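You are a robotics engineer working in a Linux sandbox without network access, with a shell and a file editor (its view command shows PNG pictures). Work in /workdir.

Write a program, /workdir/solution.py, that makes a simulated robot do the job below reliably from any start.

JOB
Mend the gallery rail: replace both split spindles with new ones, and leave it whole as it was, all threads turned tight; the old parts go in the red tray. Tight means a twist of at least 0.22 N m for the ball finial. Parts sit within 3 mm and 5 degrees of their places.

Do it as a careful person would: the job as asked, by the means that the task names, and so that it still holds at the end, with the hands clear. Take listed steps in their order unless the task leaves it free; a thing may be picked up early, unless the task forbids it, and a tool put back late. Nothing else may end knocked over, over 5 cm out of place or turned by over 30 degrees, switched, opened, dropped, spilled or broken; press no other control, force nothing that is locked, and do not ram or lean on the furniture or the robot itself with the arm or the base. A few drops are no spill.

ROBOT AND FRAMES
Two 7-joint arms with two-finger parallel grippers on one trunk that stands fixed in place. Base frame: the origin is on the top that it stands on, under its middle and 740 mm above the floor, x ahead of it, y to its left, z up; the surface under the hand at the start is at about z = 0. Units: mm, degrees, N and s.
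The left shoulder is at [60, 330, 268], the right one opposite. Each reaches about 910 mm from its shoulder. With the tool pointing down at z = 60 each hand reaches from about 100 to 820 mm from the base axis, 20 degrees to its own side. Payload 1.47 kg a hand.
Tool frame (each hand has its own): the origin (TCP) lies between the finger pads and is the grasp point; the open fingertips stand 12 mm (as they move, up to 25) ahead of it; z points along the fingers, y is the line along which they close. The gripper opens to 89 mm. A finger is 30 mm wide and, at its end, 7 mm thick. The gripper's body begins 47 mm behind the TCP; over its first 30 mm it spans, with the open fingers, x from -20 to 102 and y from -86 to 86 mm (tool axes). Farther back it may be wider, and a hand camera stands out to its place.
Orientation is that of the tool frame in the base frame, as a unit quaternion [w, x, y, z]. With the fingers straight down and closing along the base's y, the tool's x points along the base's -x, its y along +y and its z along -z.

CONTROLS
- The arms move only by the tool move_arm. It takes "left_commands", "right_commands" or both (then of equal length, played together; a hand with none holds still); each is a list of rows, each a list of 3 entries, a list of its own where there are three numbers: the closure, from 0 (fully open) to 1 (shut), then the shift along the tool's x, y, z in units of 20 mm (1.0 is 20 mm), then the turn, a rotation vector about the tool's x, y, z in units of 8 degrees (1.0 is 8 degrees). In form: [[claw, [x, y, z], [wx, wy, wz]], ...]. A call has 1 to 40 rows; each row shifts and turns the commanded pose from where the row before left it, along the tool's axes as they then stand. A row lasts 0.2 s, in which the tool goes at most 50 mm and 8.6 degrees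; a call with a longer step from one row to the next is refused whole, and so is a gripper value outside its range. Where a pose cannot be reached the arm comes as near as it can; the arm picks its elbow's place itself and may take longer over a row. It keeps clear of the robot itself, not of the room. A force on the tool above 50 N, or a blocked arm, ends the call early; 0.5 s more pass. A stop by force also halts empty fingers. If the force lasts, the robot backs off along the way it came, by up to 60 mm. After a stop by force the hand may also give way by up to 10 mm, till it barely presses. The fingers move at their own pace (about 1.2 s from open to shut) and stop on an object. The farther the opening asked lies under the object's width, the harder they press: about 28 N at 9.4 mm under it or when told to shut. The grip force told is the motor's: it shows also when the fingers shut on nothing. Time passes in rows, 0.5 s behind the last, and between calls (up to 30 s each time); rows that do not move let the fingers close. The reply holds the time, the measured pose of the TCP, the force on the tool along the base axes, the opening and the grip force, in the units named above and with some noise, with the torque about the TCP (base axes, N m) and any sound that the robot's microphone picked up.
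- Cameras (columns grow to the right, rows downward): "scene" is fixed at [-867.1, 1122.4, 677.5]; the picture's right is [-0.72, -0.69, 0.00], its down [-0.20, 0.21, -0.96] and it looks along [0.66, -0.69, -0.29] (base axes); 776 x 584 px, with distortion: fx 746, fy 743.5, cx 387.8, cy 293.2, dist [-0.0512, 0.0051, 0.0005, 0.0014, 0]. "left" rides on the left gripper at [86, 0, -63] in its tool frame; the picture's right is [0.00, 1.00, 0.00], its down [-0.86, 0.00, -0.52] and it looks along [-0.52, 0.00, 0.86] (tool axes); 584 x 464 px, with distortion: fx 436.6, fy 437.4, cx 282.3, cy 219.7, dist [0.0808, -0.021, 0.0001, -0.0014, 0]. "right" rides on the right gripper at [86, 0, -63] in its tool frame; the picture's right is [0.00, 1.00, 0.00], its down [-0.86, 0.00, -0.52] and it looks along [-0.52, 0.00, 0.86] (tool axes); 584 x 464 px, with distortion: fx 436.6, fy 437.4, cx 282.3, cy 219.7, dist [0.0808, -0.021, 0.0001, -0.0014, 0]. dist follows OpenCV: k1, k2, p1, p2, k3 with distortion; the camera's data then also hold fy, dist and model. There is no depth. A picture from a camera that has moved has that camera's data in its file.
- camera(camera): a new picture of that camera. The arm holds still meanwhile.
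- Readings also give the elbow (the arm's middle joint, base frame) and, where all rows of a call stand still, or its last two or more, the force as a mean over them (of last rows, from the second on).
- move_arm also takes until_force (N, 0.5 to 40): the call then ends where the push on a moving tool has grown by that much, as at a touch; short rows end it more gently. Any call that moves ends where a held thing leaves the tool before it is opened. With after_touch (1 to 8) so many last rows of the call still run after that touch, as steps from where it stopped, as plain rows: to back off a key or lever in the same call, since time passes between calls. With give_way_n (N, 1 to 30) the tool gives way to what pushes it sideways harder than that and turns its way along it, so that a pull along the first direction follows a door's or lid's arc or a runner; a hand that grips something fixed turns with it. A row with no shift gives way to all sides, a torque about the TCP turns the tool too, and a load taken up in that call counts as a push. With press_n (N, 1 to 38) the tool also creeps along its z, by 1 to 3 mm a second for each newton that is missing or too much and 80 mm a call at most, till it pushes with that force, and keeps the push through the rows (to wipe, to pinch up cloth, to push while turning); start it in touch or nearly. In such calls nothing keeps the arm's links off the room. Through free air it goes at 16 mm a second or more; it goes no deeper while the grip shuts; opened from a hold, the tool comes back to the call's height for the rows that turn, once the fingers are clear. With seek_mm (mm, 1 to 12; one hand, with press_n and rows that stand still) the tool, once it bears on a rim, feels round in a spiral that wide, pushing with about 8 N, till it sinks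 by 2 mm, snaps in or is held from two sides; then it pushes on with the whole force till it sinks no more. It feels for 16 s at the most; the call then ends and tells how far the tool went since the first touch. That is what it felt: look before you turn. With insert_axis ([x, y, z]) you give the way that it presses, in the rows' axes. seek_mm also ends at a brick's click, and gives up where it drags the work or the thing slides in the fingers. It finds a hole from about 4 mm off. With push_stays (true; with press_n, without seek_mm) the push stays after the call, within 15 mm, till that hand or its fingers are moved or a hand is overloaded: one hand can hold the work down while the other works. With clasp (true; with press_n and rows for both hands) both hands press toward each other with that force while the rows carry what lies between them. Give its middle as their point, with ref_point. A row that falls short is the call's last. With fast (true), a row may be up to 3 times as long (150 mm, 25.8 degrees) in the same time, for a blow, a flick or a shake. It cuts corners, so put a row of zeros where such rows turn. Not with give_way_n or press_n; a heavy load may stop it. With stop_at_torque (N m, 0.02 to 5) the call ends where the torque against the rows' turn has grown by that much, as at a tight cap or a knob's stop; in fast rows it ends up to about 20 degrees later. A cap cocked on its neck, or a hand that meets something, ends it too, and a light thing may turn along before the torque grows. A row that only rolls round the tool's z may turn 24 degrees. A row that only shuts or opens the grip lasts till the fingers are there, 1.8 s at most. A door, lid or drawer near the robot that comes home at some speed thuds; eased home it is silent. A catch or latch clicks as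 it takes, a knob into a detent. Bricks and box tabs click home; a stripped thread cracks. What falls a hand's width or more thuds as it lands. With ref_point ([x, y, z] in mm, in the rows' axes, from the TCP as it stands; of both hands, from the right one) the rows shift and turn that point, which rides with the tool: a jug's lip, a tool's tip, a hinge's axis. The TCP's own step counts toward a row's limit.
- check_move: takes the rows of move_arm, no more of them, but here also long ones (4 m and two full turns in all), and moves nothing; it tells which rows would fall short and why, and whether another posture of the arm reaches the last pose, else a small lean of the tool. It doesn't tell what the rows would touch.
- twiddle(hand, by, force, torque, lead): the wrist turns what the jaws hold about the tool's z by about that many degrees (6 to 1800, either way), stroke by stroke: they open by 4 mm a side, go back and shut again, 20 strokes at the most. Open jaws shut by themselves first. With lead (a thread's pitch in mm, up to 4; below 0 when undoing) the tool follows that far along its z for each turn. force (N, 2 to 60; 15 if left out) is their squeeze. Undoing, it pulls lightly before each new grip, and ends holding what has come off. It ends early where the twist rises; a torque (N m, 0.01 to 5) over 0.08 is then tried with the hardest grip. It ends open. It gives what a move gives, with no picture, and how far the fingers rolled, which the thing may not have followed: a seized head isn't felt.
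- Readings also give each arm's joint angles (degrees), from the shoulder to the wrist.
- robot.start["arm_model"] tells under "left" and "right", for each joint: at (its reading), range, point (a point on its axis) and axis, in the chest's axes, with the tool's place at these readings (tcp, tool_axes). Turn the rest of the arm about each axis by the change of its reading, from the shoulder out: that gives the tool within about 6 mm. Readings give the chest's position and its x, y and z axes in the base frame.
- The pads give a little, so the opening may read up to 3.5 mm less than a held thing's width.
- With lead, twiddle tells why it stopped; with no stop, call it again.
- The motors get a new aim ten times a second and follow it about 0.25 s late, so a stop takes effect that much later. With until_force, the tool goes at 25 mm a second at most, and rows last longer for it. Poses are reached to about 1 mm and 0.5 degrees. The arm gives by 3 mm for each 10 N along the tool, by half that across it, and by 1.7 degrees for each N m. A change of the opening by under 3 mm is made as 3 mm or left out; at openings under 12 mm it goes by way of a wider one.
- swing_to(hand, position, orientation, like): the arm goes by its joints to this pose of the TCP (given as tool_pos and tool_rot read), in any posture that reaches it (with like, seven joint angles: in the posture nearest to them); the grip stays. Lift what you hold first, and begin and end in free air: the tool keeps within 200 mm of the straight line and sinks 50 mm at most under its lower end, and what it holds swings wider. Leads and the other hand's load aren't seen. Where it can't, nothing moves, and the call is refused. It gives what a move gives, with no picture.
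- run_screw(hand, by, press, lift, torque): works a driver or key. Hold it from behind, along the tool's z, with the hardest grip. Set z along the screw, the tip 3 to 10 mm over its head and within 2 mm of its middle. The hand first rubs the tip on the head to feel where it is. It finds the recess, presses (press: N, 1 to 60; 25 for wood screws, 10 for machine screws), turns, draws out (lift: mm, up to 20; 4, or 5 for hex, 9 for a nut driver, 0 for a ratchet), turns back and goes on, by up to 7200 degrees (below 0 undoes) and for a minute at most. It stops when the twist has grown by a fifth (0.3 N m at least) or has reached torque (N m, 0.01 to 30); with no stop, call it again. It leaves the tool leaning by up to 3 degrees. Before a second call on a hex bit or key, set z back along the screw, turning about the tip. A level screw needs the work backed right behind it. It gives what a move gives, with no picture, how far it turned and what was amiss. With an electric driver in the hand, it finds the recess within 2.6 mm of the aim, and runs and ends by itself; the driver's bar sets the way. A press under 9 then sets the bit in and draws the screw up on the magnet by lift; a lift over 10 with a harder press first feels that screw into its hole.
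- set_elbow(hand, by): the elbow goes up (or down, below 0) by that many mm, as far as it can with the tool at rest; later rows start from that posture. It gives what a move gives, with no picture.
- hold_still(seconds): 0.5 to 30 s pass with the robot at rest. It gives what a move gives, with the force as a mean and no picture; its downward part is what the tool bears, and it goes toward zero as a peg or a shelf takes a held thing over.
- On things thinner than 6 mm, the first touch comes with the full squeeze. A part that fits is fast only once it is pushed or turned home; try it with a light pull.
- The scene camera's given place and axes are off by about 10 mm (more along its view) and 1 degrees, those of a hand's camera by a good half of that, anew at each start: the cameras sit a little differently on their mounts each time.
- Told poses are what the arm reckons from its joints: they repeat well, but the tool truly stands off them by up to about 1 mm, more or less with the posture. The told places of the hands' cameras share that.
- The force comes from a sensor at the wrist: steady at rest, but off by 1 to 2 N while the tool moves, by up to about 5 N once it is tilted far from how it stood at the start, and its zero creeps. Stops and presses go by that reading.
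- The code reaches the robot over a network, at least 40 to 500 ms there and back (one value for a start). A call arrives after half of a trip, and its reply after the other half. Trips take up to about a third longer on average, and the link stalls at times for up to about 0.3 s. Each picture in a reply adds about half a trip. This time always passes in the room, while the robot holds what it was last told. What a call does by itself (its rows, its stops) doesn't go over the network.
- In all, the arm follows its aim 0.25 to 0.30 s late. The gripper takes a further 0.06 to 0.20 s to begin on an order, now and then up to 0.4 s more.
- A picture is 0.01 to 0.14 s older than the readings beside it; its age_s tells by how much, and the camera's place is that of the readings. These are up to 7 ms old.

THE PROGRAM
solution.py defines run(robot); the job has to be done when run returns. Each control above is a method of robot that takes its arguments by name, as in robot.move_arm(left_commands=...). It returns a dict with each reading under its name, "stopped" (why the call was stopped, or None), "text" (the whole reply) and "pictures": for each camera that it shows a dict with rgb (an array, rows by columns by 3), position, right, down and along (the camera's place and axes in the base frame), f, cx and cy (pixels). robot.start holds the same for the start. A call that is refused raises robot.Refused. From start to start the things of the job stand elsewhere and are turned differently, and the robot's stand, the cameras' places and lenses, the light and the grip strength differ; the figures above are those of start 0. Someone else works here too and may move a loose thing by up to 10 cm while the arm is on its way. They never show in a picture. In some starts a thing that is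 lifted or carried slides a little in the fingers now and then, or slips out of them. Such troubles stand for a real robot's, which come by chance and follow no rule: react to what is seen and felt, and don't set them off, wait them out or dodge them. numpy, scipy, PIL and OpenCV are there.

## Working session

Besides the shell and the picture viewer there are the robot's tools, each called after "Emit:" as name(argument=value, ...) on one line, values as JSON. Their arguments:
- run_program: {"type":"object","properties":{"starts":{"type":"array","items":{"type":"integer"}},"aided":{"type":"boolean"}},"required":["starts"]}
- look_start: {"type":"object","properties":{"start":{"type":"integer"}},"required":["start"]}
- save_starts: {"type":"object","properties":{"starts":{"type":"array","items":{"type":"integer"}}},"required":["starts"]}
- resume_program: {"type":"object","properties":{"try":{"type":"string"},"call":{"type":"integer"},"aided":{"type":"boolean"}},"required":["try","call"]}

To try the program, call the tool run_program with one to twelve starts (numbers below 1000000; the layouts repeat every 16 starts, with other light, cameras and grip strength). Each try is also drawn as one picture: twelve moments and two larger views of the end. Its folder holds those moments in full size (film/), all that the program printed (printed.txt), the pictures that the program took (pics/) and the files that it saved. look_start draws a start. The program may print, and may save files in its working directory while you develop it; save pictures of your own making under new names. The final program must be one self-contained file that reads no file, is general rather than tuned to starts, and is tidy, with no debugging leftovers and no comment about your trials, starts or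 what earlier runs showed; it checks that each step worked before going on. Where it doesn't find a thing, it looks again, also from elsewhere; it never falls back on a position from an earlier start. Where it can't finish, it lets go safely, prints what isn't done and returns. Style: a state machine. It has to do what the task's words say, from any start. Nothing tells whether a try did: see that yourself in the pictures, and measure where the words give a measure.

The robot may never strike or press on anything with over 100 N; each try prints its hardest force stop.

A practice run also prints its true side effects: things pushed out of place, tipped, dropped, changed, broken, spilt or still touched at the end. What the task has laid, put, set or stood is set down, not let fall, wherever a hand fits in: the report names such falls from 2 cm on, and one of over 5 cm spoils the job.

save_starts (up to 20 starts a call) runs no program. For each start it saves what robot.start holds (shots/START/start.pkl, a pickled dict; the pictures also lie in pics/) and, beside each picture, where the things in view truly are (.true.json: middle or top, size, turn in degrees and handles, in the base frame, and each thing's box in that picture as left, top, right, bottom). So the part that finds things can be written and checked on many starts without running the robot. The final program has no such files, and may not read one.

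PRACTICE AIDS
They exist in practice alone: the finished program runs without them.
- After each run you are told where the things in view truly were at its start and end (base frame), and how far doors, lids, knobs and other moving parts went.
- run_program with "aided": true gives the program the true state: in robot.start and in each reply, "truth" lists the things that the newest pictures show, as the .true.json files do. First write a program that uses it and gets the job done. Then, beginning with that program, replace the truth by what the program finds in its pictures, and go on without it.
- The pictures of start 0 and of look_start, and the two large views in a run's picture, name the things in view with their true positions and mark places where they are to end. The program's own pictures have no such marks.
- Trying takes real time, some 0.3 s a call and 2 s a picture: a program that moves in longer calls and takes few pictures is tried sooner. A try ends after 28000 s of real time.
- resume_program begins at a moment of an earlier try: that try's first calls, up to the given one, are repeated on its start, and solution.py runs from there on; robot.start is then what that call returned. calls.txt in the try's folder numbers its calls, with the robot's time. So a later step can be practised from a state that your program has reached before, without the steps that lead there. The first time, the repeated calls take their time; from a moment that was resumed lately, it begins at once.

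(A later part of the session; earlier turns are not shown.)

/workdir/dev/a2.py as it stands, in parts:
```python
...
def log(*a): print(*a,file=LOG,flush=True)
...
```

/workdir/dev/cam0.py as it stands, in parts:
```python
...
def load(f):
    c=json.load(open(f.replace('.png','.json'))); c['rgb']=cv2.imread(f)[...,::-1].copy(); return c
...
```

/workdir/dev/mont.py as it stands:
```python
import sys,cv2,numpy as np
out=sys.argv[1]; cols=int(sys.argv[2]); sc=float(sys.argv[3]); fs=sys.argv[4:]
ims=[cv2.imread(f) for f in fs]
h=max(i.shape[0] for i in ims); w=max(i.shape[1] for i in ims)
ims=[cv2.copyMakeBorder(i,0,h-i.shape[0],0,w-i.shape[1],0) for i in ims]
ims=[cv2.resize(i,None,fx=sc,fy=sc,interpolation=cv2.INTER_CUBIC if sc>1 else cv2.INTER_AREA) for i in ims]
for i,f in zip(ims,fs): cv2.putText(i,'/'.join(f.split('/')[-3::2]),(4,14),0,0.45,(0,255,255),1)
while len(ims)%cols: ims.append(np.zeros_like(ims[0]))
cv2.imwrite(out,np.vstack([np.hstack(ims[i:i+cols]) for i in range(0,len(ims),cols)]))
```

Emit:
run_program(starts=[6,7,8,9,10,11,12,13,14,15,16,17], aided=true)

```text
start 6: the program ran to its end; ended at 500 s after 189 calls; force stops 0; side effects: gallery finial is still touched; picture: runs/010_start6/film.png
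truly, at the start (base frame, mm): turned spindle middle [205.0, 240.0, 67.0], turned -90.0 degrees; turned spindle middle [242.0, 403.0, 65.0], turned -90.0 degrees; turned spindle middle [205.0, 130.0, 67.0], turned -90.0 degrees; turned spindle middle [242.0, 347.0, 65.0], turned -90.0 degrees; turned spindle middle [205.0, -35.0, 67.0], turned -90.0 degrees; turned spindle middle [205.0, -90.0, 67.0], turned -90.0 degrees; handrail middle [205.0, 75.0, 122.0], turned -90.0 degrees; ball finial middle [205.0, 75.0, 157.0], turned -90.0 degrees; split spindle middle [205.0, 185.0, 67.0], turned -90.0 degrees; split spindle middle [205.0, 20.0, 67.0], turned -90.0 degrees; scrap tray top [275.0, -245.0, 4.0], turned -90.0 degrees; rail leaflet middle [598.0, -138.0, 133.0], turned -81.0 degrees; red tray middle [275.0, -245.0, 20.0], turned -90.0 degrees; gallery rail base middle [205.0, 75.0, 72.0], turned -90.0 degrees
truly, at the end (base frame, mm): turned spindle middle [205.0, 240.0, 67.0], turned -90.0 degrees; turned spindle middle [205.0, 185.0, 67.0], turned -91.0 degrees; turned spindle middle [205.0, 130.0, 67.0], turned -90.0 degrees; turned spindle middle [205.0, 20.0, 67.0], turned -93.0 degrees; turned spindle middle [205.0, -35.0, 67.0], turned -90.0 degrees; turned spindle middle [205.0, -90.0, 67.0], turned -90.0 degrees; handrail middle [205.0, 75.0, 122.0], turned -90.0 degrees; ball finial middle [205.0, 75.0, 165.0], turned -92.0 degrees; split spindle middle [288.0, -210.0, 15.0], turned 91.0 degrees; split spindle middle [290.0, -271.0, 15.0], turned 91.0 degrees; scrap tray top [275.0, -245.0, 4.0], turned -90.0 degrees; gallery rail base middle [205.0, 75.0, 72.0], turned -90.0 degrees; red tray middle [275.0, -245.0, 20.0], turned -90.0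 degrees; rail leaflet middle [598.0, -138.0, 133.0], turned -81.0 degrees

start 7: the program ran to its end; ended at 520 s after 189 calls; force stops 0; side effects: gallery finial is still touched; picture: runs/010_start7/film.png
truly, at the start (base frame, mm): turned spindle middle [205.0, 240.0, 67.0], turned -90.0 degrees; turned spindle middle [242.0, 403.0, 65.0], turned -90.0 degrees; turned spindle middle [205.0, 130.0, 67.0], turned -90.0 degrees; turned spindle middle [242.0, 347.0, 65.0], turned -90.0 degrees; turned spindle middle [205.0, -35.0, 67.0], turned -90.0 degrees; turned spindle middle [205.0, -90.0, 67.0], turned -90.0 degrees; handrail middle [205.0, 75.0, 122.0], turned -90.0 degrees; ball finial middle [205.0, 75.0, 157.0], turned -90.0 degrees; split spindle middle [205.0, 185.0, 67.0], turned -90.0 degrees; split spindle middle [205.0, 20.0, 67.0], turned -90.0 degrees; scrap tray top [275.0, -245.0, 4.0], turned -90.0 degrees; rail leaflet middle [507.0, -283.0, 133.0], turned -96.0 degrees; gallery rail base middle [205.0, 75.0, 72.0], turned -90.0 degrees; red tray middle [275.0, -245.0, 20.0], turned -90.0 degrees
truly, at the end (base frame, mm): turned spindle middle [205.0, 240.0, 67.0], turned -90.0 degrees; turned spindle middle [205.0, 185.0, 67.0], turned -90.0 degrees; turned spindle middle [205.0, 129.0, 67.0], turned -90.0 degrees; turned spindle middle [205.0, 20.0, 67.0], turned -76.0 degrees; turned spindle middle [204.0, -35.0, 67.0], turned -90.0 degrees; turned spindle middle [204.0, -90.0, 67.0], turned -90.0 degrees; handrail middle [205.0, 74.0, 122.0], turned -90.0 degrees; ball finial middle [205.0, 75.0, 167.0], turned -73.0 degrees; split spindle middle [289.0, -222.0, 15.0], turned 92.0 degrees; split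 spindle middle [289.0, -275.0, 15.0], turned 90.0 degrees; scrap tray top [275.0, -245.0, 4.0], turned -90.0 degrees; gallery rail base middle [205.0, 74.0, 72.0], turned -90.0 degrees; red tray middle [275.0, -245.0, 20.0], turned -90.0 degrees; rail leaflet middle [507.0, -283.0, 133.0], turned -96.0 degrees

start 8: the program ran to its end; ended at 528 s after 196 calls; force stops 0; side effects: gallery finial is still touched; picture: runs/010_start8/film.png
truly, at the start (base frame, mm): turned spindle middle [205.0, 190.0, 67.0], turned -90.0 degrees; turned spindle middle [242.0, 353.0, 65.0], turned -90.0 degrees; turned spindle middle [205.0, 80.0, 67.0], turned -90.0 degrees; turned spindle middle [242.0, 297.0, 65.0], turned -90.0 degrees; turned spindle middle [205.0, -85.0, 67.0], turned -90.0 degrees; turned spindle middle [205.0, -140.0, 67.0], turned -90.0 degrees; handrail middle [205.0, 25.0, 122.0], turned -90.0 degrees; ball finial middle [205.0, 25.0, 157.0], turned -90.0 degrees; split spindle middle [205.0, 135.0, 67.0], turned -90.0 degrees; split spindle middle [205.0, -30.0, 67.0], turned -90.0 degrees; scrap tray top [275.0, -295.0, 4.0], turned -90.0 degrees; rail leaflet middle [528.0, -320.0, 133.0], turned -97.0 degrees; gallery rail base middle [205.0, 25.0, 72.0], turned -90.0 degrees; red tray middle [275.0, -295.0, 20.0], turned -90.0 degrees
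truly, at the end (base frame, mm): turned spindle middle [205.0, 190.0, 67.0], turned -90.0 degrees; turned spindle middle [205.0, 135.0, 67.0], turned -90.0 degrees; turned spindle middle [205.0, 80.0, 67.0], turned -90.0 degrees; turned spindle middle [218.0, -31.0, 69.0], turned -76.0 degrees; turned spindle middle [205.0, -85.0, 67.0], turned -97.0 degrees; turned spindle middle [205.0, -140.0, 67.0], turned -90.0 degrees; handrail middle [205.0, 25.0, 123.0], turned -90.0 degrees; ball finial middle [205.0, 25.0, 167.0], turned -92.0 degrees; split spindle middle [291.0, -269.0, 15.0], turned 91.0 degrees; split spindle middle [289.0, -324.0, 15.0], turned 90.0 degrees; scrap tray top [275.0, -295.0, 4.0], turned -90.0 degrees; gallery rail base middle [205.0, 25.0, 72.0], turned -90.0 degrees; red tray middle [275.0, -295.0, 20.0], turned -90.0 degrees; rail leaflet middle [528.0, -320.0, 133.0], turned -97.0 degrees

start 9: the program ran to its end; ended at 502 s after 189 calls; force stops 0; side effects: gallery finial is still touched; picture: runs/010_start9/film.png
truly, at the start (base frame, mm): turned spindle middle [205.0, 240.0, 67.0], turned -90.0 degrees; turned spindle middle [242.0, 403.0, 65.0], turned -90.0 degrees; turned spindle middle [205.0, 130.0, 67.0], turned -90.0 degrees; turned spindle middle [242.0, 347.0, 65.0], turned -90.0 degrees; turned spindle middle [205.0, -35.0, 67.0], turned -90.0 degrees; turned spindle middle [205.0, -90.0, 67.0], turned -90.0 degrees; handrail middle [205.0, 75.0, 122.0], turned -90.0 degrees; ball finial middle [205.0, 75.0, 157.0], turned -90.0 degrees; split spindle middle [205.0, 185.0, 67.0], turned -90.0 degrees; split spindle middle [205.0, 20.0, 67.0], turned -90.0 degrees; scrap tray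 top [275.0, -245.0, 4.0], turned -90.0 degrees; rail leaflet middle [562.0, -180.0, 133.0], turned -108.0 degrees; gallery rail base middle [205.0, 75.0, 72.0], turned -90.0 degrees; red tray middle [275.0, -245.0, 20.0], turned -90.0 degrees
truly, at the end (base frame, mm): turned spindle middle [205.0, 239.0, 67.0], turned -90.0 degrees; turned spindle middle [204.0, 185.0, 67.0], turned -90.0 degrees; turned spindle middle [205.0, 129.0, 67.0], turned -90.0 degrees; turned spindle middle [205.0, 20.0, 67.0], turned -90.0 degrees; turned spindle middle [205.0, -35.0, 67.0], turned -90.0 degrees; turned spindle middle [205.0, -90.0, 67.0], turned -90.0 degrees; handrail middle [205.0, 75.0, 122.0], turned -90.0 degrees; ball finial middle [205.0, 74.0, 167.0], turned -92.0 degrees; split spindle middle [292.0, -221.0, 15.0], turned 90.0 degrees; split spindle middle [289.0, -280.0, 15.0], turned 89.0 degrees; scrap tray top [275.0, -245.0, 4.0], turned -90.0 degrees; gallery rail base middle [205.0, 74.0, 72.0], turned -90.0 degrees; red tray middle [275.0, -245.0, 20.0], turned -90.0 degrees; rail leaflet middle [562.0, -180.0, 133.0], turned -108.0 degrees

start 10: the program ran to its end; ended at 499 s after 189 calls; force stops 0; side effects: gallery finial is still touched; picture: runs/010_start10/film.png
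truly, at the start (base frame, mm): turned spindle middle [205.0, 240.0, 67.0], turned -90.0 degrees; turned spindle middle [242.0, 403.0, 65.0], turned -90.0 degrees; turned spindle middle [205.0, 130.0, 67.0], turned -90.0 degrees; turned spindle middle [242.0, 347.0, 65.0], turned -90.0 degrees; turned spindle middle [205.0, -35.0, 67.0], turned -90.0 degrees; turned spindle middle [205.0, -90.0, 67.0], turned -90.0 degrees; handrail middle [205.0, 75.0, 122.0], turned -90.0 degrees; ball finial middle [205.0, 75.0, 157.0], turned -90.0 degrees; split spindle middle [205.0, 185.0, 67.0], turned -90.0 degrees; split spindle middle [205.0, 20.0, 67.0], turned -90.0 degrees; scrap tray top [275.0, -245.0, 4.0], turned -90.0 degrees; rail leaflet middle [561.0, -86.0, 133.0], turned -93.0 degrees; red tray middle [275.0, -245.0, 20.0], turned -90.0 degrees; gallery rail base middle [205.0, 75.0, 72.0], turned -90.0 degrees
truly, at the end (base frame, mm): turned spindle middle [205.0, 241.0, 67.0], turned -90.0 degrees; turned spindle middle [205.0, 186.0, 67.0], turned -90.0 degrees; turned spindle middle [205.0, 131.0, 67.0], turned -90.0 degrees; turned spindle middle [206.0, 21.0, 67.0], turned -90.0 degrees; turned spindle middle [205.0, -34.0, 67.0], turned -90.0 degrees; turned spindle middle [205.0, -89.0, 67.0], turned -90.0 degrees; handrail middle [205.0, 76.0, 122.0], turned -90.0 degrees; ball finial middle [205.0, 75.0, 164.0], turned -90.0 degrees; split spindle middle [288.0, -221.0, 15.0], turned 83.0 degrees; split spindle middle [290.0, -269.0, 15.0], turned 89.0 degrees; scrap tray top [275.0, -245.0, 4.0], turned -90.0 degrees; gallery rail base middle [205.0, 75.0, 72.0], turned -90.0 degrees; red tray middle [275.0, -245.0, 20.0], turned -90.0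 degrees; rail leaflet middle [561.0, -86.0, 133.0], turned -93.0 degrees

start 11: the program ran to its end; ended at 509 s after 189 calls; force stops 0; side effects: gallery finial is still touched; picture: runs/010_start11/film.png
truly, at the start (base frame, mm): turned spindle middle [205.0, 240.0, 67.0], turned -90.0 degrees; turned spindle middle [242.0, 403.0, 65.0], turned -90.0 degrees; turned spindle middle [205.0, 130.0, 67.0], turned -90.0 degrees; turned spindle middle [242.0, 347.0, 65.0], turned -90.0 degrees; turned spindle middle [205.0, -35.0, 67.0], turned -90.0 degrees; turned spindle middle [205.0, -90.0, 67.0], turned -90.0 degrees; handrail middle [205.0, 75.0, 122.0], turned -90.0 degrees; ball finial middle [205.0, 75.0, 157.0], turned -90.0 degrees; split spindle middle [205.0, 185.0, 67.0], turned -90.0 degrees; split spindle middle [205.0, 20.0, 67.0], turned -90.0 degrees; scrap tray top [275.0, -245.0, 4.0], turned -90.0 degrees; gallery rail base middle [205.0, 75.0, 72.0], turned -90.0 degrees; red tray middle [275.0, -245.0, 20.0], turned -90.0 degrees
truly, at the end (base frame, mm): turned spindle middle [205.0, 241.0, 67.0], turned -90.0 degrees; turned spindle middle [204.0, 186.0, 67.0], turned -90.0 degrees; turned spindle middle [204.0, 130.0, 67.0], turned -90.0 degrees; turned spindle middle [204.0, 21.0, 67.0], turned -90.0 degrees; turned spindle middle [205.0, -35.0, 67.0], turned -90.0 degrees; turned spindle middle [205.0, -90.0, 67.0], turned -90.0 degrees; handrail middle [205.0, 76.0, 122.0], turned -90.0 degrees; ball finial middle [205.0, 76.0, 165.0], turned -90.0 degrees; split spindle middle [290.0, -221.0, 15.0], turned 92.0 degrees; split spindle middle [290.0, -267.0, 15.0], turned 91.0 degrees; scrap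 tray top [275.0, -245.0, 4.0], turned -90.0 degrees; gallery rail base middle [204.0, 76.0, 72.0], turned -90.0 degrees; red tray middle [275.0, -245.0, 20.0], turned -90.0 degrees

start 12: the program ran to its end; ended at 563 s after 189 calls; force stops 0; side effects: gallery finial is still touched; picture: runs/010_start12/film.png
truly, at the start (base frame, mm): turned spindle middle [205.0, 240.0, 67.0], turned -90.0 degrees; turned spindle middle [242.0, 403.0, 65.0], turned -90.0 degrees; turned spindle middle [205.0, 130.0, 67.0], turned -90.0 degrees; turned spindle middle [242.0, 347.0, 65.0], turned -90.0 degrees; turned spindle middle [205.0, -35.0, 67.0], turned -90.0 degrees; turned spindle middle [205.0, -90.0, 67.0], turned -90.0 degrees; handrail middle [205.0, 75.0, 122.0], turned -90.0 degrees; ball finial middle [205.0, 75.0, 157.0], turned -90.0 degrees; split spindle middle [205.0, 185.0, 67.0], turned -90.0 degrees; split spindle middle [205.0, 20.0, 67.0], turned -90.0 degrees; scrap tray top [275.0, -245.0, 4.0], turned -90.0 degrees; rail leaflet middle [606.0, -100.0, 133.0], turned -94.0 degrees; gallery rail base middle [205.0, 75.0, 72.0], turned -90.0 degrees; red tray middle [275.0, -245.0, 20.0], turned -90.0 degrees
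truly, at the end (base frame, mm): turned spindle middle [205.0, 185.0, 67.0], turned -90.0 degrees; turned spindle middle [205.0, 130.0, 67.0], turned -90.0 degrees; turned spindle middle [205.0, 20.0, 67.0], turned -91.0 degrees; turned spindle middle [205.0, -35.0, 67.0], turned -90.0 degrees; handrail middle [205.0, 75.0, 122.0], turned -90.0 degrees; ball finial middle [205.0, 75.0, 164.0], turned -90.0 degrees; split spindle middle [288.0, -218.0, 15.0], turned 92.0 degrees; split spindle middle [287.0, -272.0, 15.0], turned 90.0 degrees; scrap tray top [275.0, -245.0, 4.0], turned -90.0 degrees; gallery rail base middle [205.0, 75.0, 72.0], turned -90.0 degrees; red tray middle [275.0, -245.0, 20.0], turned -90.0 degrees; rail leaflet middle [606.0, -100.0, 133.0], turned -94.0 degrees

start 13: the program ran to its end; ended at 501 s after 194 calls; force stops 0; side effects: gallery finial is still touched; picture: runs/010_start13/film.png
truly, at the start (base frame, mm): turned spindle middle [205.0, 240.0, 67.0], turned -90.0 degrees; turned spindle middle [242.0, 403.0, 65.0], turned -90.0 degrees; turned spindle middle [205.0, 130.0, 67.0], turned -90.0 degrees; turned spindle middle [242.0, 347.0, 65.0], turned -90.0 degrees; turned spindle middle [205.0, -35.0, 67.0], turned -90.0 degrees; turned spindle middle [205.0, -90.0, 67.0], turned -90.0 degrees; handrail middle [205.0, 75.0, 122.0], turned -90.0 degrees; ball finial middle [205.0, 75.0, 157.0], turned -90.0 degrees; split spindle middle [205.0, 185.0, 67.0], turned -90.0 degrees; split spindle middle [205.0, 20.0, 67.0], turned -90.0 degrees; scrap tray top [275.0, -245.0, 4.0], turned -90.0 degrees; rail leaflet middle [578.0, -108.0, 133.0], turned -93.0 degrees; gallery rail base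 middle [205.0, 75.0, 72.0], turned -90.0 degrees; red tray middle [275.0, -245.0, 20.0], turned -90.0 degrees
truly, at the end (base frame, mm): turned spindle middle [205.0, 241.0, 67.0], turned -90.0 degrees; turned spindle middle [205.0, 185.0, 67.0], turned -90.0 degrees; turned spindle middle [205.0, 131.0, 67.0], turned -90.0 degrees; turned spindle middle [408.0, -39.0, 11.0], turned -65.0 degrees; turned spindle middle [205.0, -34.0, 67.0], turned -92.0 degrees; turned spindle middle [205.0, -90.0, 67.0], turned -90.0 degrees; handrail middle [205.0, 75.0, 122.0], turned -90.0 degrees; ball finial middle [206.0, 74.0, 168.0], turned -102.0 degrees; split spindle middle [290.0, -218.0, 15.0], turned 90.0 degrees; split spindle middle [289.0, -272.0, 15.0], turned 90.0 degrees; scrap tray top [275.0, -245.0, 4.0], turned -90.0 degrees; gallery rail base middle [205.0, 75.0, 72.0], turned -90.0 degrees; red tray middle [275.0, -245.0, 20.0], turned -90.0 degrees; rail leaflet middle [578.0, -108.0, 133.0], turned -93.0 degrees

start 14: the program ran to its end; ended at 492 s after 189 calls; force stops 0; side effects: gallery finial is still touched; picture: runs/010_start14/film.png
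truly, at the start (base frame, mm): turned spindle middle [205.0, 240.0, 67.0], turned -90.0 degrees; turned spindle middle [242.0, 403.0, 65.0], turned -90.0 degrees; turned spindle middle [205.0, 130.0, 67.0], turned -90.0 degrees; turned spindle middle [242.0, 347.0, 65.0], turned -90.0 degrees; turned spindle middle [205.0, -35.0, 67.0], turned -90.0 degrees; turned spindle middle [205.0, -90.0, 67.0], turned -90.0 degrees; handrail middle [205.0, 75.0, 122.0], turned -90.0 degrees; ball finial middle [205.0, 75.0, 157.0], turned -90.0 degrees; split spindle middle [205.0, 185.0, 67.0], turned -90.0 degrees; split spindle middle [205.0, 20.0, 67.0], turned -90.0 degrees; scrap tray top [275.0, -245.0, 4.0], turned -90.0 degrees; rail leaflet middle [524.0, -206.0, 133.0], turned -89.0 degrees; gallery rail base middle [205.0, 75.0, 72.0], turned -90.0 degrees; red tray middle [275.0, -245.0, 20.0], turned -90.0 degrees
truly, at the end (base frame, mm): turned spindle middle [205.0, 239.0, 67.0], turned -90.0 degrees; turned spindle middle [204.0, 185.0, 67.0], turned -91.0 degrees; turned spindle middle [205.0, 129.0, 67.0], turned -90.0 degrees; turned spindle middle [205.0, 19.0, 67.0], turned -90.0 degrees; turned spindle middle [205.0, -36.0, 67.0], turned -90.0 degrees; turned spindle middle [205.0, -91.0, 67.0], turned -90.0 degrees; handrail middle [205.0, 74.0, 122.0], turned -90.0 degrees; ball finial middle [205.0, 74.0, 165.0], turned -92.0 degrees; split spindle middle [290.0, -219.0, 15.0], turned 90.0 degrees; split spindle middle [289.0, -273.0, 15.0], turned 92.0 degrees; scrap tray top [275.0, -245.0, 4.0], turned -90.0 degrees; gallery rail base middle [205.0, 74.0, 72.0], turned -90.0 degrees; red tray middle [275.0, -245.0, 20.0], turned -90.0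 degrees; rail leaflet middle [524.0, -206.0, 133.0], turned -89.0 degrees

start 15: the program ran to its end; ended at 462 s after 189 calls; force stops 0; side effects: gallery finial is still touched; picture: runs/010_start15/film.png
truly, at the start (base frame, mm): turned spindle middle [205.0, 240.0, 67.0], turned -90.0 degrees; turned spindle middle [242.0, 403.0, 65.0], turned -90.0 degrees; turned spindle middle [205.0, 130.0, 67.0], turned -90.0 degrees; turned spindle middle [242.0, 347.0, 65.0], turned -90.0 degrees; turned spindle middle [205.0, -35.0, 67.0], turned -90.0 degrees; turned spindle middle [205.0, -90.0, 67.0], turned -90.0 degrees; handrail middle [205.0, 75.0, 122.0], turned -90.0 degrees; ball finial middle [205.0, 75.0, 157.0], turned -90.0 degrees; split spindle middle [205.0, 185.0, 67.0], turned -90.0 degrees; split spindle middle [205.0, 20.0, 67.0], turned -90.0 degrees; scrap tray top [275.0, -245.0, 4.0], turned -90.0 degrees; rail leaflet middle [548.0, -166.0, 133.0], turned -75.0 degrees
truly, at the end (base frame, mm): turned spindle middle [205.0, 240.0, 67.0], turned -90.0 degrees; turned spindle middle [205.0, 186.0, 67.0], turned -90.0 degrees; turned spindle middle [205.0, 130.0, 67.0], turned -90.0 degrees; turned spindle middle [205.0, 20.0, 67.0], turned -90.0 degrees; turned spindle middle [205.0, -35.0, 67.0], turned -90.0 degrees; turned spindle middle [205.0, -90.0, 67.0], turned -90.0 degrees; handrail middle [206.0, 75.0, 122.0], turned -90.0 degrees; ball finial middle [205.0, 75.0, 165.0], turned -91.0 degrees; split spindle middle [288.0, -209.0, 15.0], turned 95.0 degrees; split spindle middle [290.0, -260.0, 15.0], turned 90.0 degrees; scrap tray top [275.0, -245.0, 4.0], turned -90.0 degrees; gallery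 rail base middle [205.0, 75.0, 72.0], turned -90.0 degrees; red tray middle [275.0, -245.0, 20.0], turned -90.0 degrees; rail leaflet middle [548.0, -166.0, 133.0], turned -75.0 degrees

start 16: the program crashed; ended at 13 s after 11 calls; force stops 0; side effects: none; picture: runs/010_start16/film.png
truly, at the start (base frame, mm): turned spindle middle [205.0, 140.0, 67.0], turned -90.0 degrees; turned spindle middle [205.0, 30.0, 67.0], turned -90.0 degrees; turned spindle middle [242.0, 247.0, 65.0], turned -90.0 degrees; turned spindle middle [205.0, -135.0, 67.0], turned -90.0 degrees; handrail middle [205.0, -25.0, 122.0], turned -90.0 degrees; ball finial middle [205.0, -25.0, 157.0], turned -90.0 degrees; split spindle middle [205.0, 85.0, 67.0], turned -90.0 degrees; split spindle middle [205.0, -80.0, 67.0], turned -90.0 degrees; rail leaflet middle [522.0, -345.0, 133.0], turned -79.0 degrees; red tray middle [275.0, -345.0, 20.0], turned -90.0 degrees; gallery rail base middle [205.0, -25.0, 72.0], turned -90.0 degrees
truly, at the end (base frame, mm): turned spindle middle [205.0, 140.0, 67.0], turned -90.0 degrees; turned spindle middle [242.0, 303.0, 65.0], turned -90.0 degrees; turned spindle middle [205.0, 30.0, 67.0], turned -90.0 degrees; turned spindle middle [242.0, 247.0, 65.0], turned -90.0 degrees; turned spindle middle [205.0, -135.0, 67.0], turned -90.0 degrees; turned spindle middle [205.0, -190.0, 67.0], turned -90.0 degrees; handrail middle [205.0, -25.0, 122.0], turned -90.0 degrees; ball finial middle [205.0, -25.0, 157.0], turned -90.0 degrees; split spindle middle [205.0, 85.0, 67.0], turned -90.0 degrees; split spindle middle [205.0, -80.0, 67.0], turned -90.0 degrees; gallery rail base middle [205.0, -25.0, 72.0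], turned -90.0 degrees
Traceback (most recent call last):
  File "solution.py", line 57, in run
    try: job(robot,L,Rr)
         ~~~^^^^^^^^^^^^
  File "solution.py", line 70, in job
    A.view(c,-180*s,22,340,'cal'); A.view(c,-90*s,31,340,'cal'); A.view(c,0,31,330,'cal'); A.view(c,0,50,290,'cal')
                                   ~~~~~~^^^^^^^^^^^^^^^^^^^^^^
  File "solution.py", line 53, in view
    R=down(yaw,slant-31.25); cam=np.array(t)-dist*(R@[-0.519,0,0.855]); s.go(cam-R@[86,0,-63],yaw,slant-31.25); s.look(tag)
                                                                        ~~~~^^^^^^^^^^^^^^^^^^^^^^^^^^^^^^^^^^
  File "solution.py", line 41, in go
    r=s.send(rows[i:i+40],**k)
  File "solution.py", line 28, in send
    r=s.take(s.robot.move_arm(**{s.side+'_commands':rows},**k))
             ~~~~~~~~~~~~~~~~^^^^^^^^^^^^^^^^^^^^^^^^^^^^^^^^^
Refused: row 1 steps farther than a row can; nothing moved

start 17: the program ran to its end; ended at 523 s after 189 calls; force stops 0; side effects: gallery finial is still touched; picture: runs/010_start17/film.png
truly, at the start (base frame, mm): turned spindle middle [205.0, 140.0, 67.0], turned -90.0 degrees; turned spindle middle [242.0, 303.0, 65.0], turned -90.0 degrees; turned spindle middle [205.0, 30.0, 67.0], turned -90.0 degrees; turned spindle middle [242.0, 247.0, 65.0], turned -90.0 degrees; turned spindle middle [205.0, -135.0, 67.0], turned -90.0 degrees; turned spindle middle [205.0, -190.0, 67.0], turned -90.0 degrees; handrail middle [205.0, -25.0, 122.0], turned -90.0 degrees; ball finial middle [205.0, -25.0, 157.0], turned -90.0 degrees; split spindle middle [205.0, 85.0, 67.0], turned -90.0 degrees; split spindle middle [205.0, -80.0, 67.0], turned -90.0 degrees; scrap tray top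 [275.0, -345.0, 4.0], turned -90.0 degrees; rail leaflet middle [529.0, -299.0, 133.0], turned -94.0 degrees; red tray middle [275.0, -345.0, 20.0], turned -90.0 degrees; gallery rail base middle [205.0, -25.0, 72.0], turned -90.0 degrees
truly, at the end (base frame, mm): turned spindle middle [205.0, 140.0, 67.0], turned -90.0 degrees; turned spindle middle [205.0, 85.0, 67.0], turned -80.0 degrees; turned spindle middle [205.0, 30.0, 67.0], turned -90.0 degrees; turned spindle middle [205.0, -80.0, 67.0], turned -90.0 degrees; turned spindle middle [205.0, -135.0, 67.0], turned -90.0 degrees; turned spindle middle [205.0, -190.0, 67.0], turned -90.0 degrees; handrail middle [204.0, -25.0, 122.0], turned -90.0 degrees; ball finial middle [206.0, -25.0, 168.0], turned -92.0 degrees; split spindle middle [290.0, -321.0, 15.0], turned 90.0 degrees; split spindle middle [288.0, -373.0, 15.0], turned 90.0 degrees; scrap tray top [275.0, -345.0, 4.0], turned -90.0 degrees; gallery rail base middle [205.0, -25.0, 72.0], turned -90.0 degrees; red tray middle [275.0, -345.0, 20.0], turned -90.0 degrees; rail leaflet middle [529.0, -299.0, 133.0], turned -94.0 degrees
```

```bash
cd /workdir; for s in 8 13; do echo == $s; grep -B2 -A3 STOP runs/010_start$s/log.txt | cut -c1-190; done; echo; tail -3 runs/010_start16/log.txt | cut -c1-170; python3 - <<'EOF'
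import pickle,glob,numpy as np
from scipy.spatial.transform import Rotation as Rot
for d in sorted(glob.glob('/workdir/runs/010_*')):
    D=pickle.load(open(d+'/data.pkl','rb')); out=[]; ref=None
    for e in D:
        k=e['tag'].split()[0]
        if k not in('finial','rail','split','new') or e['open']>41: continue
        nm={'finial':'ball','rail':'handrail','split':'split','new':'turned'}[k]
        ts=[t for t in e['truth'] if t['name'].startswith(nm)]
        if not ts or 37.5<e['open']<38.45 and k!='rail': continue
        t=min(ts,key=lambda t:np.linalg.norm(np.array(t['centre'])-e['p']+[0,0,30]))
        rel=e['R'].T@(np.array(t['centre'])-e['p'])
        if 'held' in e['tag']: ref=rel; continue
        if ref is not None and np.linalg.norm(rel-ref)>2.2 and 'on' not in e['tag'] and 'before' not in e['tag']: out.append((e['tag'],(rel-ref).round().astype(int).tolist(),t['tilt'],int(t['yaw']))); ref=rel
    print(d[-7:],out)
EOF
f=$(python3 -c "
import pickle,cv2
k=0
for s in (8,13):
  for e in pickle.load(open(f'runs/010_start{s}/data.pkl','rb')):
    if 'lost' in e['tag']: cv2.imwrite(f'view/t{k}.png',e['pic']['rgb'][...,::-1]); print(f'view/t{k}.png'); k+=1
"); python3 dev/mont.py view/m.png 3 0.8 $f
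```

```text
== 8
[427] left go [205. -30. 130.] 0 20 err=[0.3 0.5 0.4] [-0.2  0.2  0.2] F=[ 0.6 -0.1  0.6] o=16.1 q=[39, 0, 20, 134, 20, 58, 46] 
T mv ('turned', [219, -29, 70], -77, 16)
STOP left 427.8 [205.1 -29.6 130. ] stopped in row 1 (left hand): the held thing left the tool; the commanded pose is now the measured one []
grip 89 88.1
[436] left go [205.1 -29.6 330. ] 0 20 err=[ 0.2  0.9 -0.3] [0.  0.1 0. ] F=[0.4 0.1 0.8] o=88.8 q=[37, -11, 18, 111, 20, 91, 53] 
T mv ('turned', [205, -84, 67], -97, 0)
== 13
[406] left go [290.  20. 160.] 0 20 err=[ 0.7  0.1 -0.3] [0.1 0.2 0.1] F=[ 0.3  0.5 -1.5] o=18.0 q=[34, 0, 12, 128, 15, 67, 38] 
T mv ('turned', [291, 20, 126], -90, 1)
STOP left 407.1 [206.   20.5 130.2] stopped in row 4 (left hand): the held thing left the tool; the commanded pose is now the measured one []
T fell ('turned', [356, -16, 26], 74, 114)
grip 89 88.0
[415] left go [206.   20.5 330. ] 0 20 err=[-0.6  0.4  0.3] [-0.   0.3 -0.1] F=[ 0.2  0.2 -1.2] o=88.8 q=[37, -19, 14, 118, 19, 93, 48] 

[12] right go [220.6   0.  379.2] 180 -16.25 err=[-0.6 -0.2 -0.4] [0.3 0.2 0. ] F=[0.3 0.1 0.1] o=88.9 q=[-71, -78, 40, 96, 64, 153, 176] 
T over ('turned', [242, 303, 65], -90, 0)
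[13] right go [152.3 -25.  309.3] 180 -9.25 err=[58.5 20.6 59.7] [-0.   6.   0.1] F=[0.1 0.3 0.1] o=88.9 q=[-69, -81, 39, 100, 64, 152, 175] 
start10 [('rail low', [-1, 0, 5], 0, -90)]
start11 []
start12 []
start13 []
start14 [('finial low', [2, -1, 1], 1, -92)]
start15 []
start16 []
start17 [('finial up', [0, 1, 3], 1, -91)]
_start6 []
_start7 []
_start8 [('new low', [22, -1, 21], 16, -77)]
_start9 [('finial up', [1, 0, 3], 1, -92)]
```

View /workdir/view/m.png

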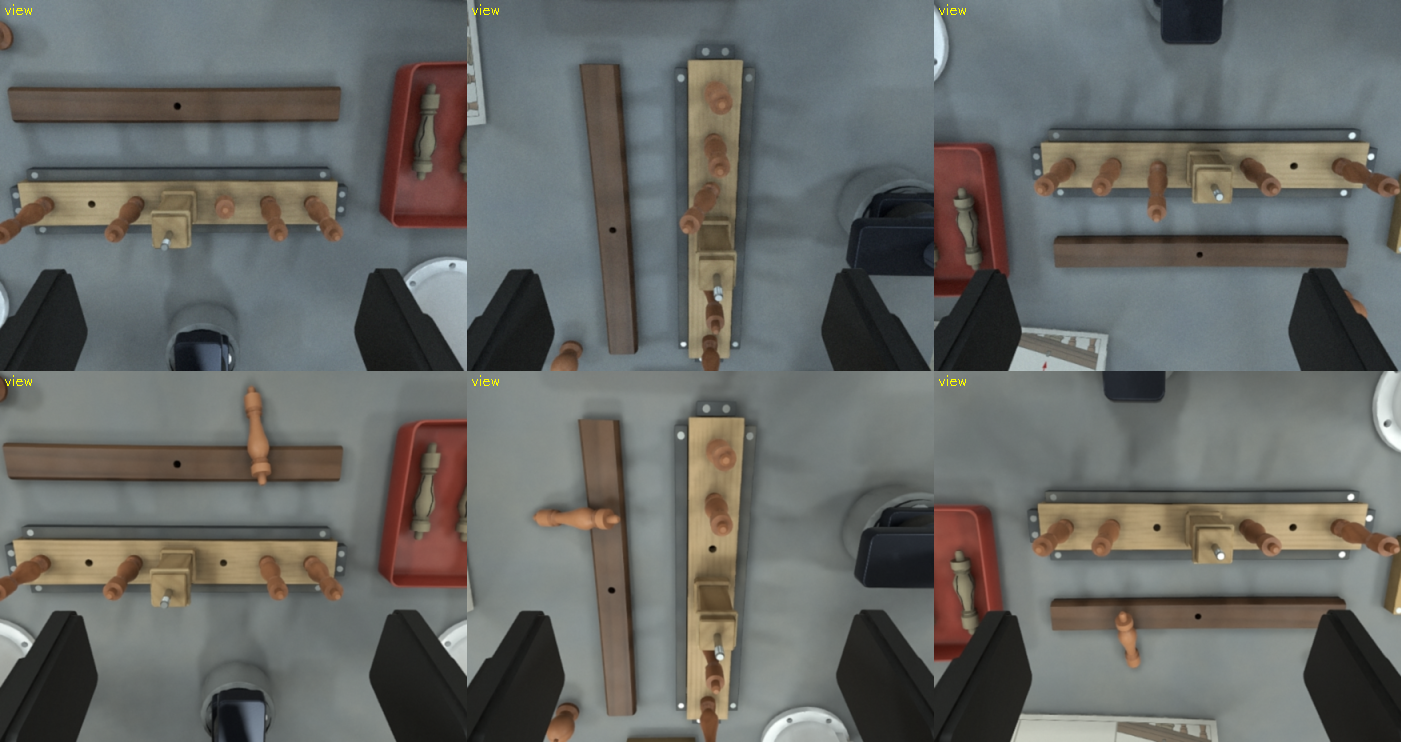

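```bash
cd /workdir
cat > dev/p_geom.py <<'EOF'
import cv2
import numpy as np
from scipy import ndimage
from scipy.optimize import least_squares
from scipy.spatial.transform import Rotation

X, Y, Z = np.eye(3)


# ---------------------------------------------------------------- geometry

def pose(place=(0, 0, 0), axes=np.eye(3)):
    """A rigid transform as a 4 x 4 matrix."""
    matrix = np.eye(4)
    matrix[:3, :3], matrix[:3, 3] = axes, place
    return matrix


def turn(vector):
    """The rotation matrix of a rotation vector in degrees."""
    return Rotation.from_rotvec(vector, degrees=True).as_matrix()


def turn_vector(axes):
    return Rotation.from_matrix(axes).as_rotvec(degrees=True)


def nudge(six):
    """The transform of three shifts (mm) and three turns (degrees)."""
    return pose(six[:3], turn(six[3:]))


def apply(matrix, points):
    return np.asarray(points, float) @ matrix[:3, :3].T + matrix[:3, 3]


inverse = np.linalg.inv
length = np.linalg.norm


def lathe(profile, sides=20):
    """A turned solid as convex pieces, from its (height, radius) profile."""
    angle = np.linspace(0, 2 * np.pi, sides, endpoint=False)
    rings = [np.c_[r * np.cos(angle), r * np.sin(angle), np.full(sides, z)] for z, r in profile]
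    return [np.vstack(pair) for pair in zip(rings, rings[1:])]


def bar(section, half_length, pieces=1):
    """A bar along y as convex pieces, from its (height, half width) section."""
    cuts = np.linspace(-half_length, half_length, pieces + 1)
    return [np.array([(side * half, y, z) for z, half in section for side in (-1, 1) for y in ends])
            for ends in zip(cuts, cuts[1:])]
EOF
python3 - <<'EOF'
import pickle,glob
for s in range(16):
    d=pickle.load(open(f'/workdir/shots/{s}/start.pkl','rb')); print(s,[round(x) for x in d['left_joint angles']],[round(x) for x in d['right_joint angles']], d['pictures']['left']['f'],d['pictures']['left']['rgb'].shape)
EOF
head -3 runs/010_start16/log.txt | cut -c1-200
```

```text
0 [34, -11, 5, 112, 1, 79, -141] [73, -45, -39, 122, -27, 96, -139] 436.6 (464, 584, 3)
1 [10, 5, 21, 88, -2, 88, -149] [71, -48, -40, 127, -28, 93, -139] 436.6 (464, 584, 3)
2 [64, -48, -24, 124, -18, 101, -136] [27, -16, 19, 109, 5, 86, -135] 436.6 (464, 584, 3)
3 [65, -42, -26, 125, -17, 94, -136] [28, 5, 9, 97, -1, 78, -142] 436.6 (464, 584, 3)
4 [56, -45, -32, 128, -22, 92, -148] [36, -9, 4, 107, 1, 82, -140] 436.6 (464, 584, 3)
5 [76, -42, -43, 124, -27, 90, -138] [42, -18, 5, 112, 2, 86, -134] 436.6 (464, 584, 3)
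6 [83, -51, -42, 121, -32, 100, -133] [44, -14, -6, 110, -1, 83, -141] 436.6 (464, 584, 3)
7 [64, -30, -55, 121, -25, 79, -162] [36, -10, 4, 108, 1, 82, -141] 436.6 (464, 584, 3)
8 [63, -34, -26, 126, -14, 86, -137] [47, -18, -10, 122, -3, 76, -142] 436.6 (464, 584, 3)
9 [65, -44, -25, 122, -18, 99, -136] [7, 8, 27, 89, -4, 84, -146] 436.6 (464, 584, 3)
10 [68, -38, -37, 118, -21, 93, -144] [40, -13, -1, 119, 0, 74, -141] 436.6 (464, 584, 3)
11 [76, -42, -41, 120, -26, 93, -139] [41, -19, 5, 112, 2, 86, -134] 436.6 (464, 584, 3)
12 [68, -54, -35, 126, -29, 101, -141] [28, 2, 8, 92, 0, 86, -145] 436.6 (464, 584, 3)
13 [76, -43, -41, 120, -27, 95, -139] [38, -8, 4, 112, 0, 76, -139] 436.6 (464, 584, 3)
14 [57, -46, -31, 125, -22, 96, -149] [37, -9, 4, 110, 1, 79, -140] 436.6 (464, 584, 3)
15 [90, -38, -73, 111, -36, 83, -154] [14, 12, 24, 83, -5, 86, -142] 436.6 (464, 584, 3)
[1] left go [317.9  40.  400. ] -180 0 err=[ 0.   0.2 -0.4] [0. 0. 0.] F=[-0.1 -0.1  0.2] o=88.9 q=[40, -16, 7, 105, 2, 91, -134] 
[4] left go [300. 430. 400.] -180 0 err=[-0.7  1.3  0. ] [0.2 0.  0. ] F=[0.  0.  0.1] o=88.9 q=[49, -58, -33, 120, -29, 111, -161] 
[6] right go [ 454.3 -372.6  400. ] 180 0 err=[-0.2  0.3  0.6] [ 0.1 -0.1 -0. ] F=[0.1 0.2 0. ] o=88.9 q=[-63, -22, 44, 103, 15, 93, 160] 
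```

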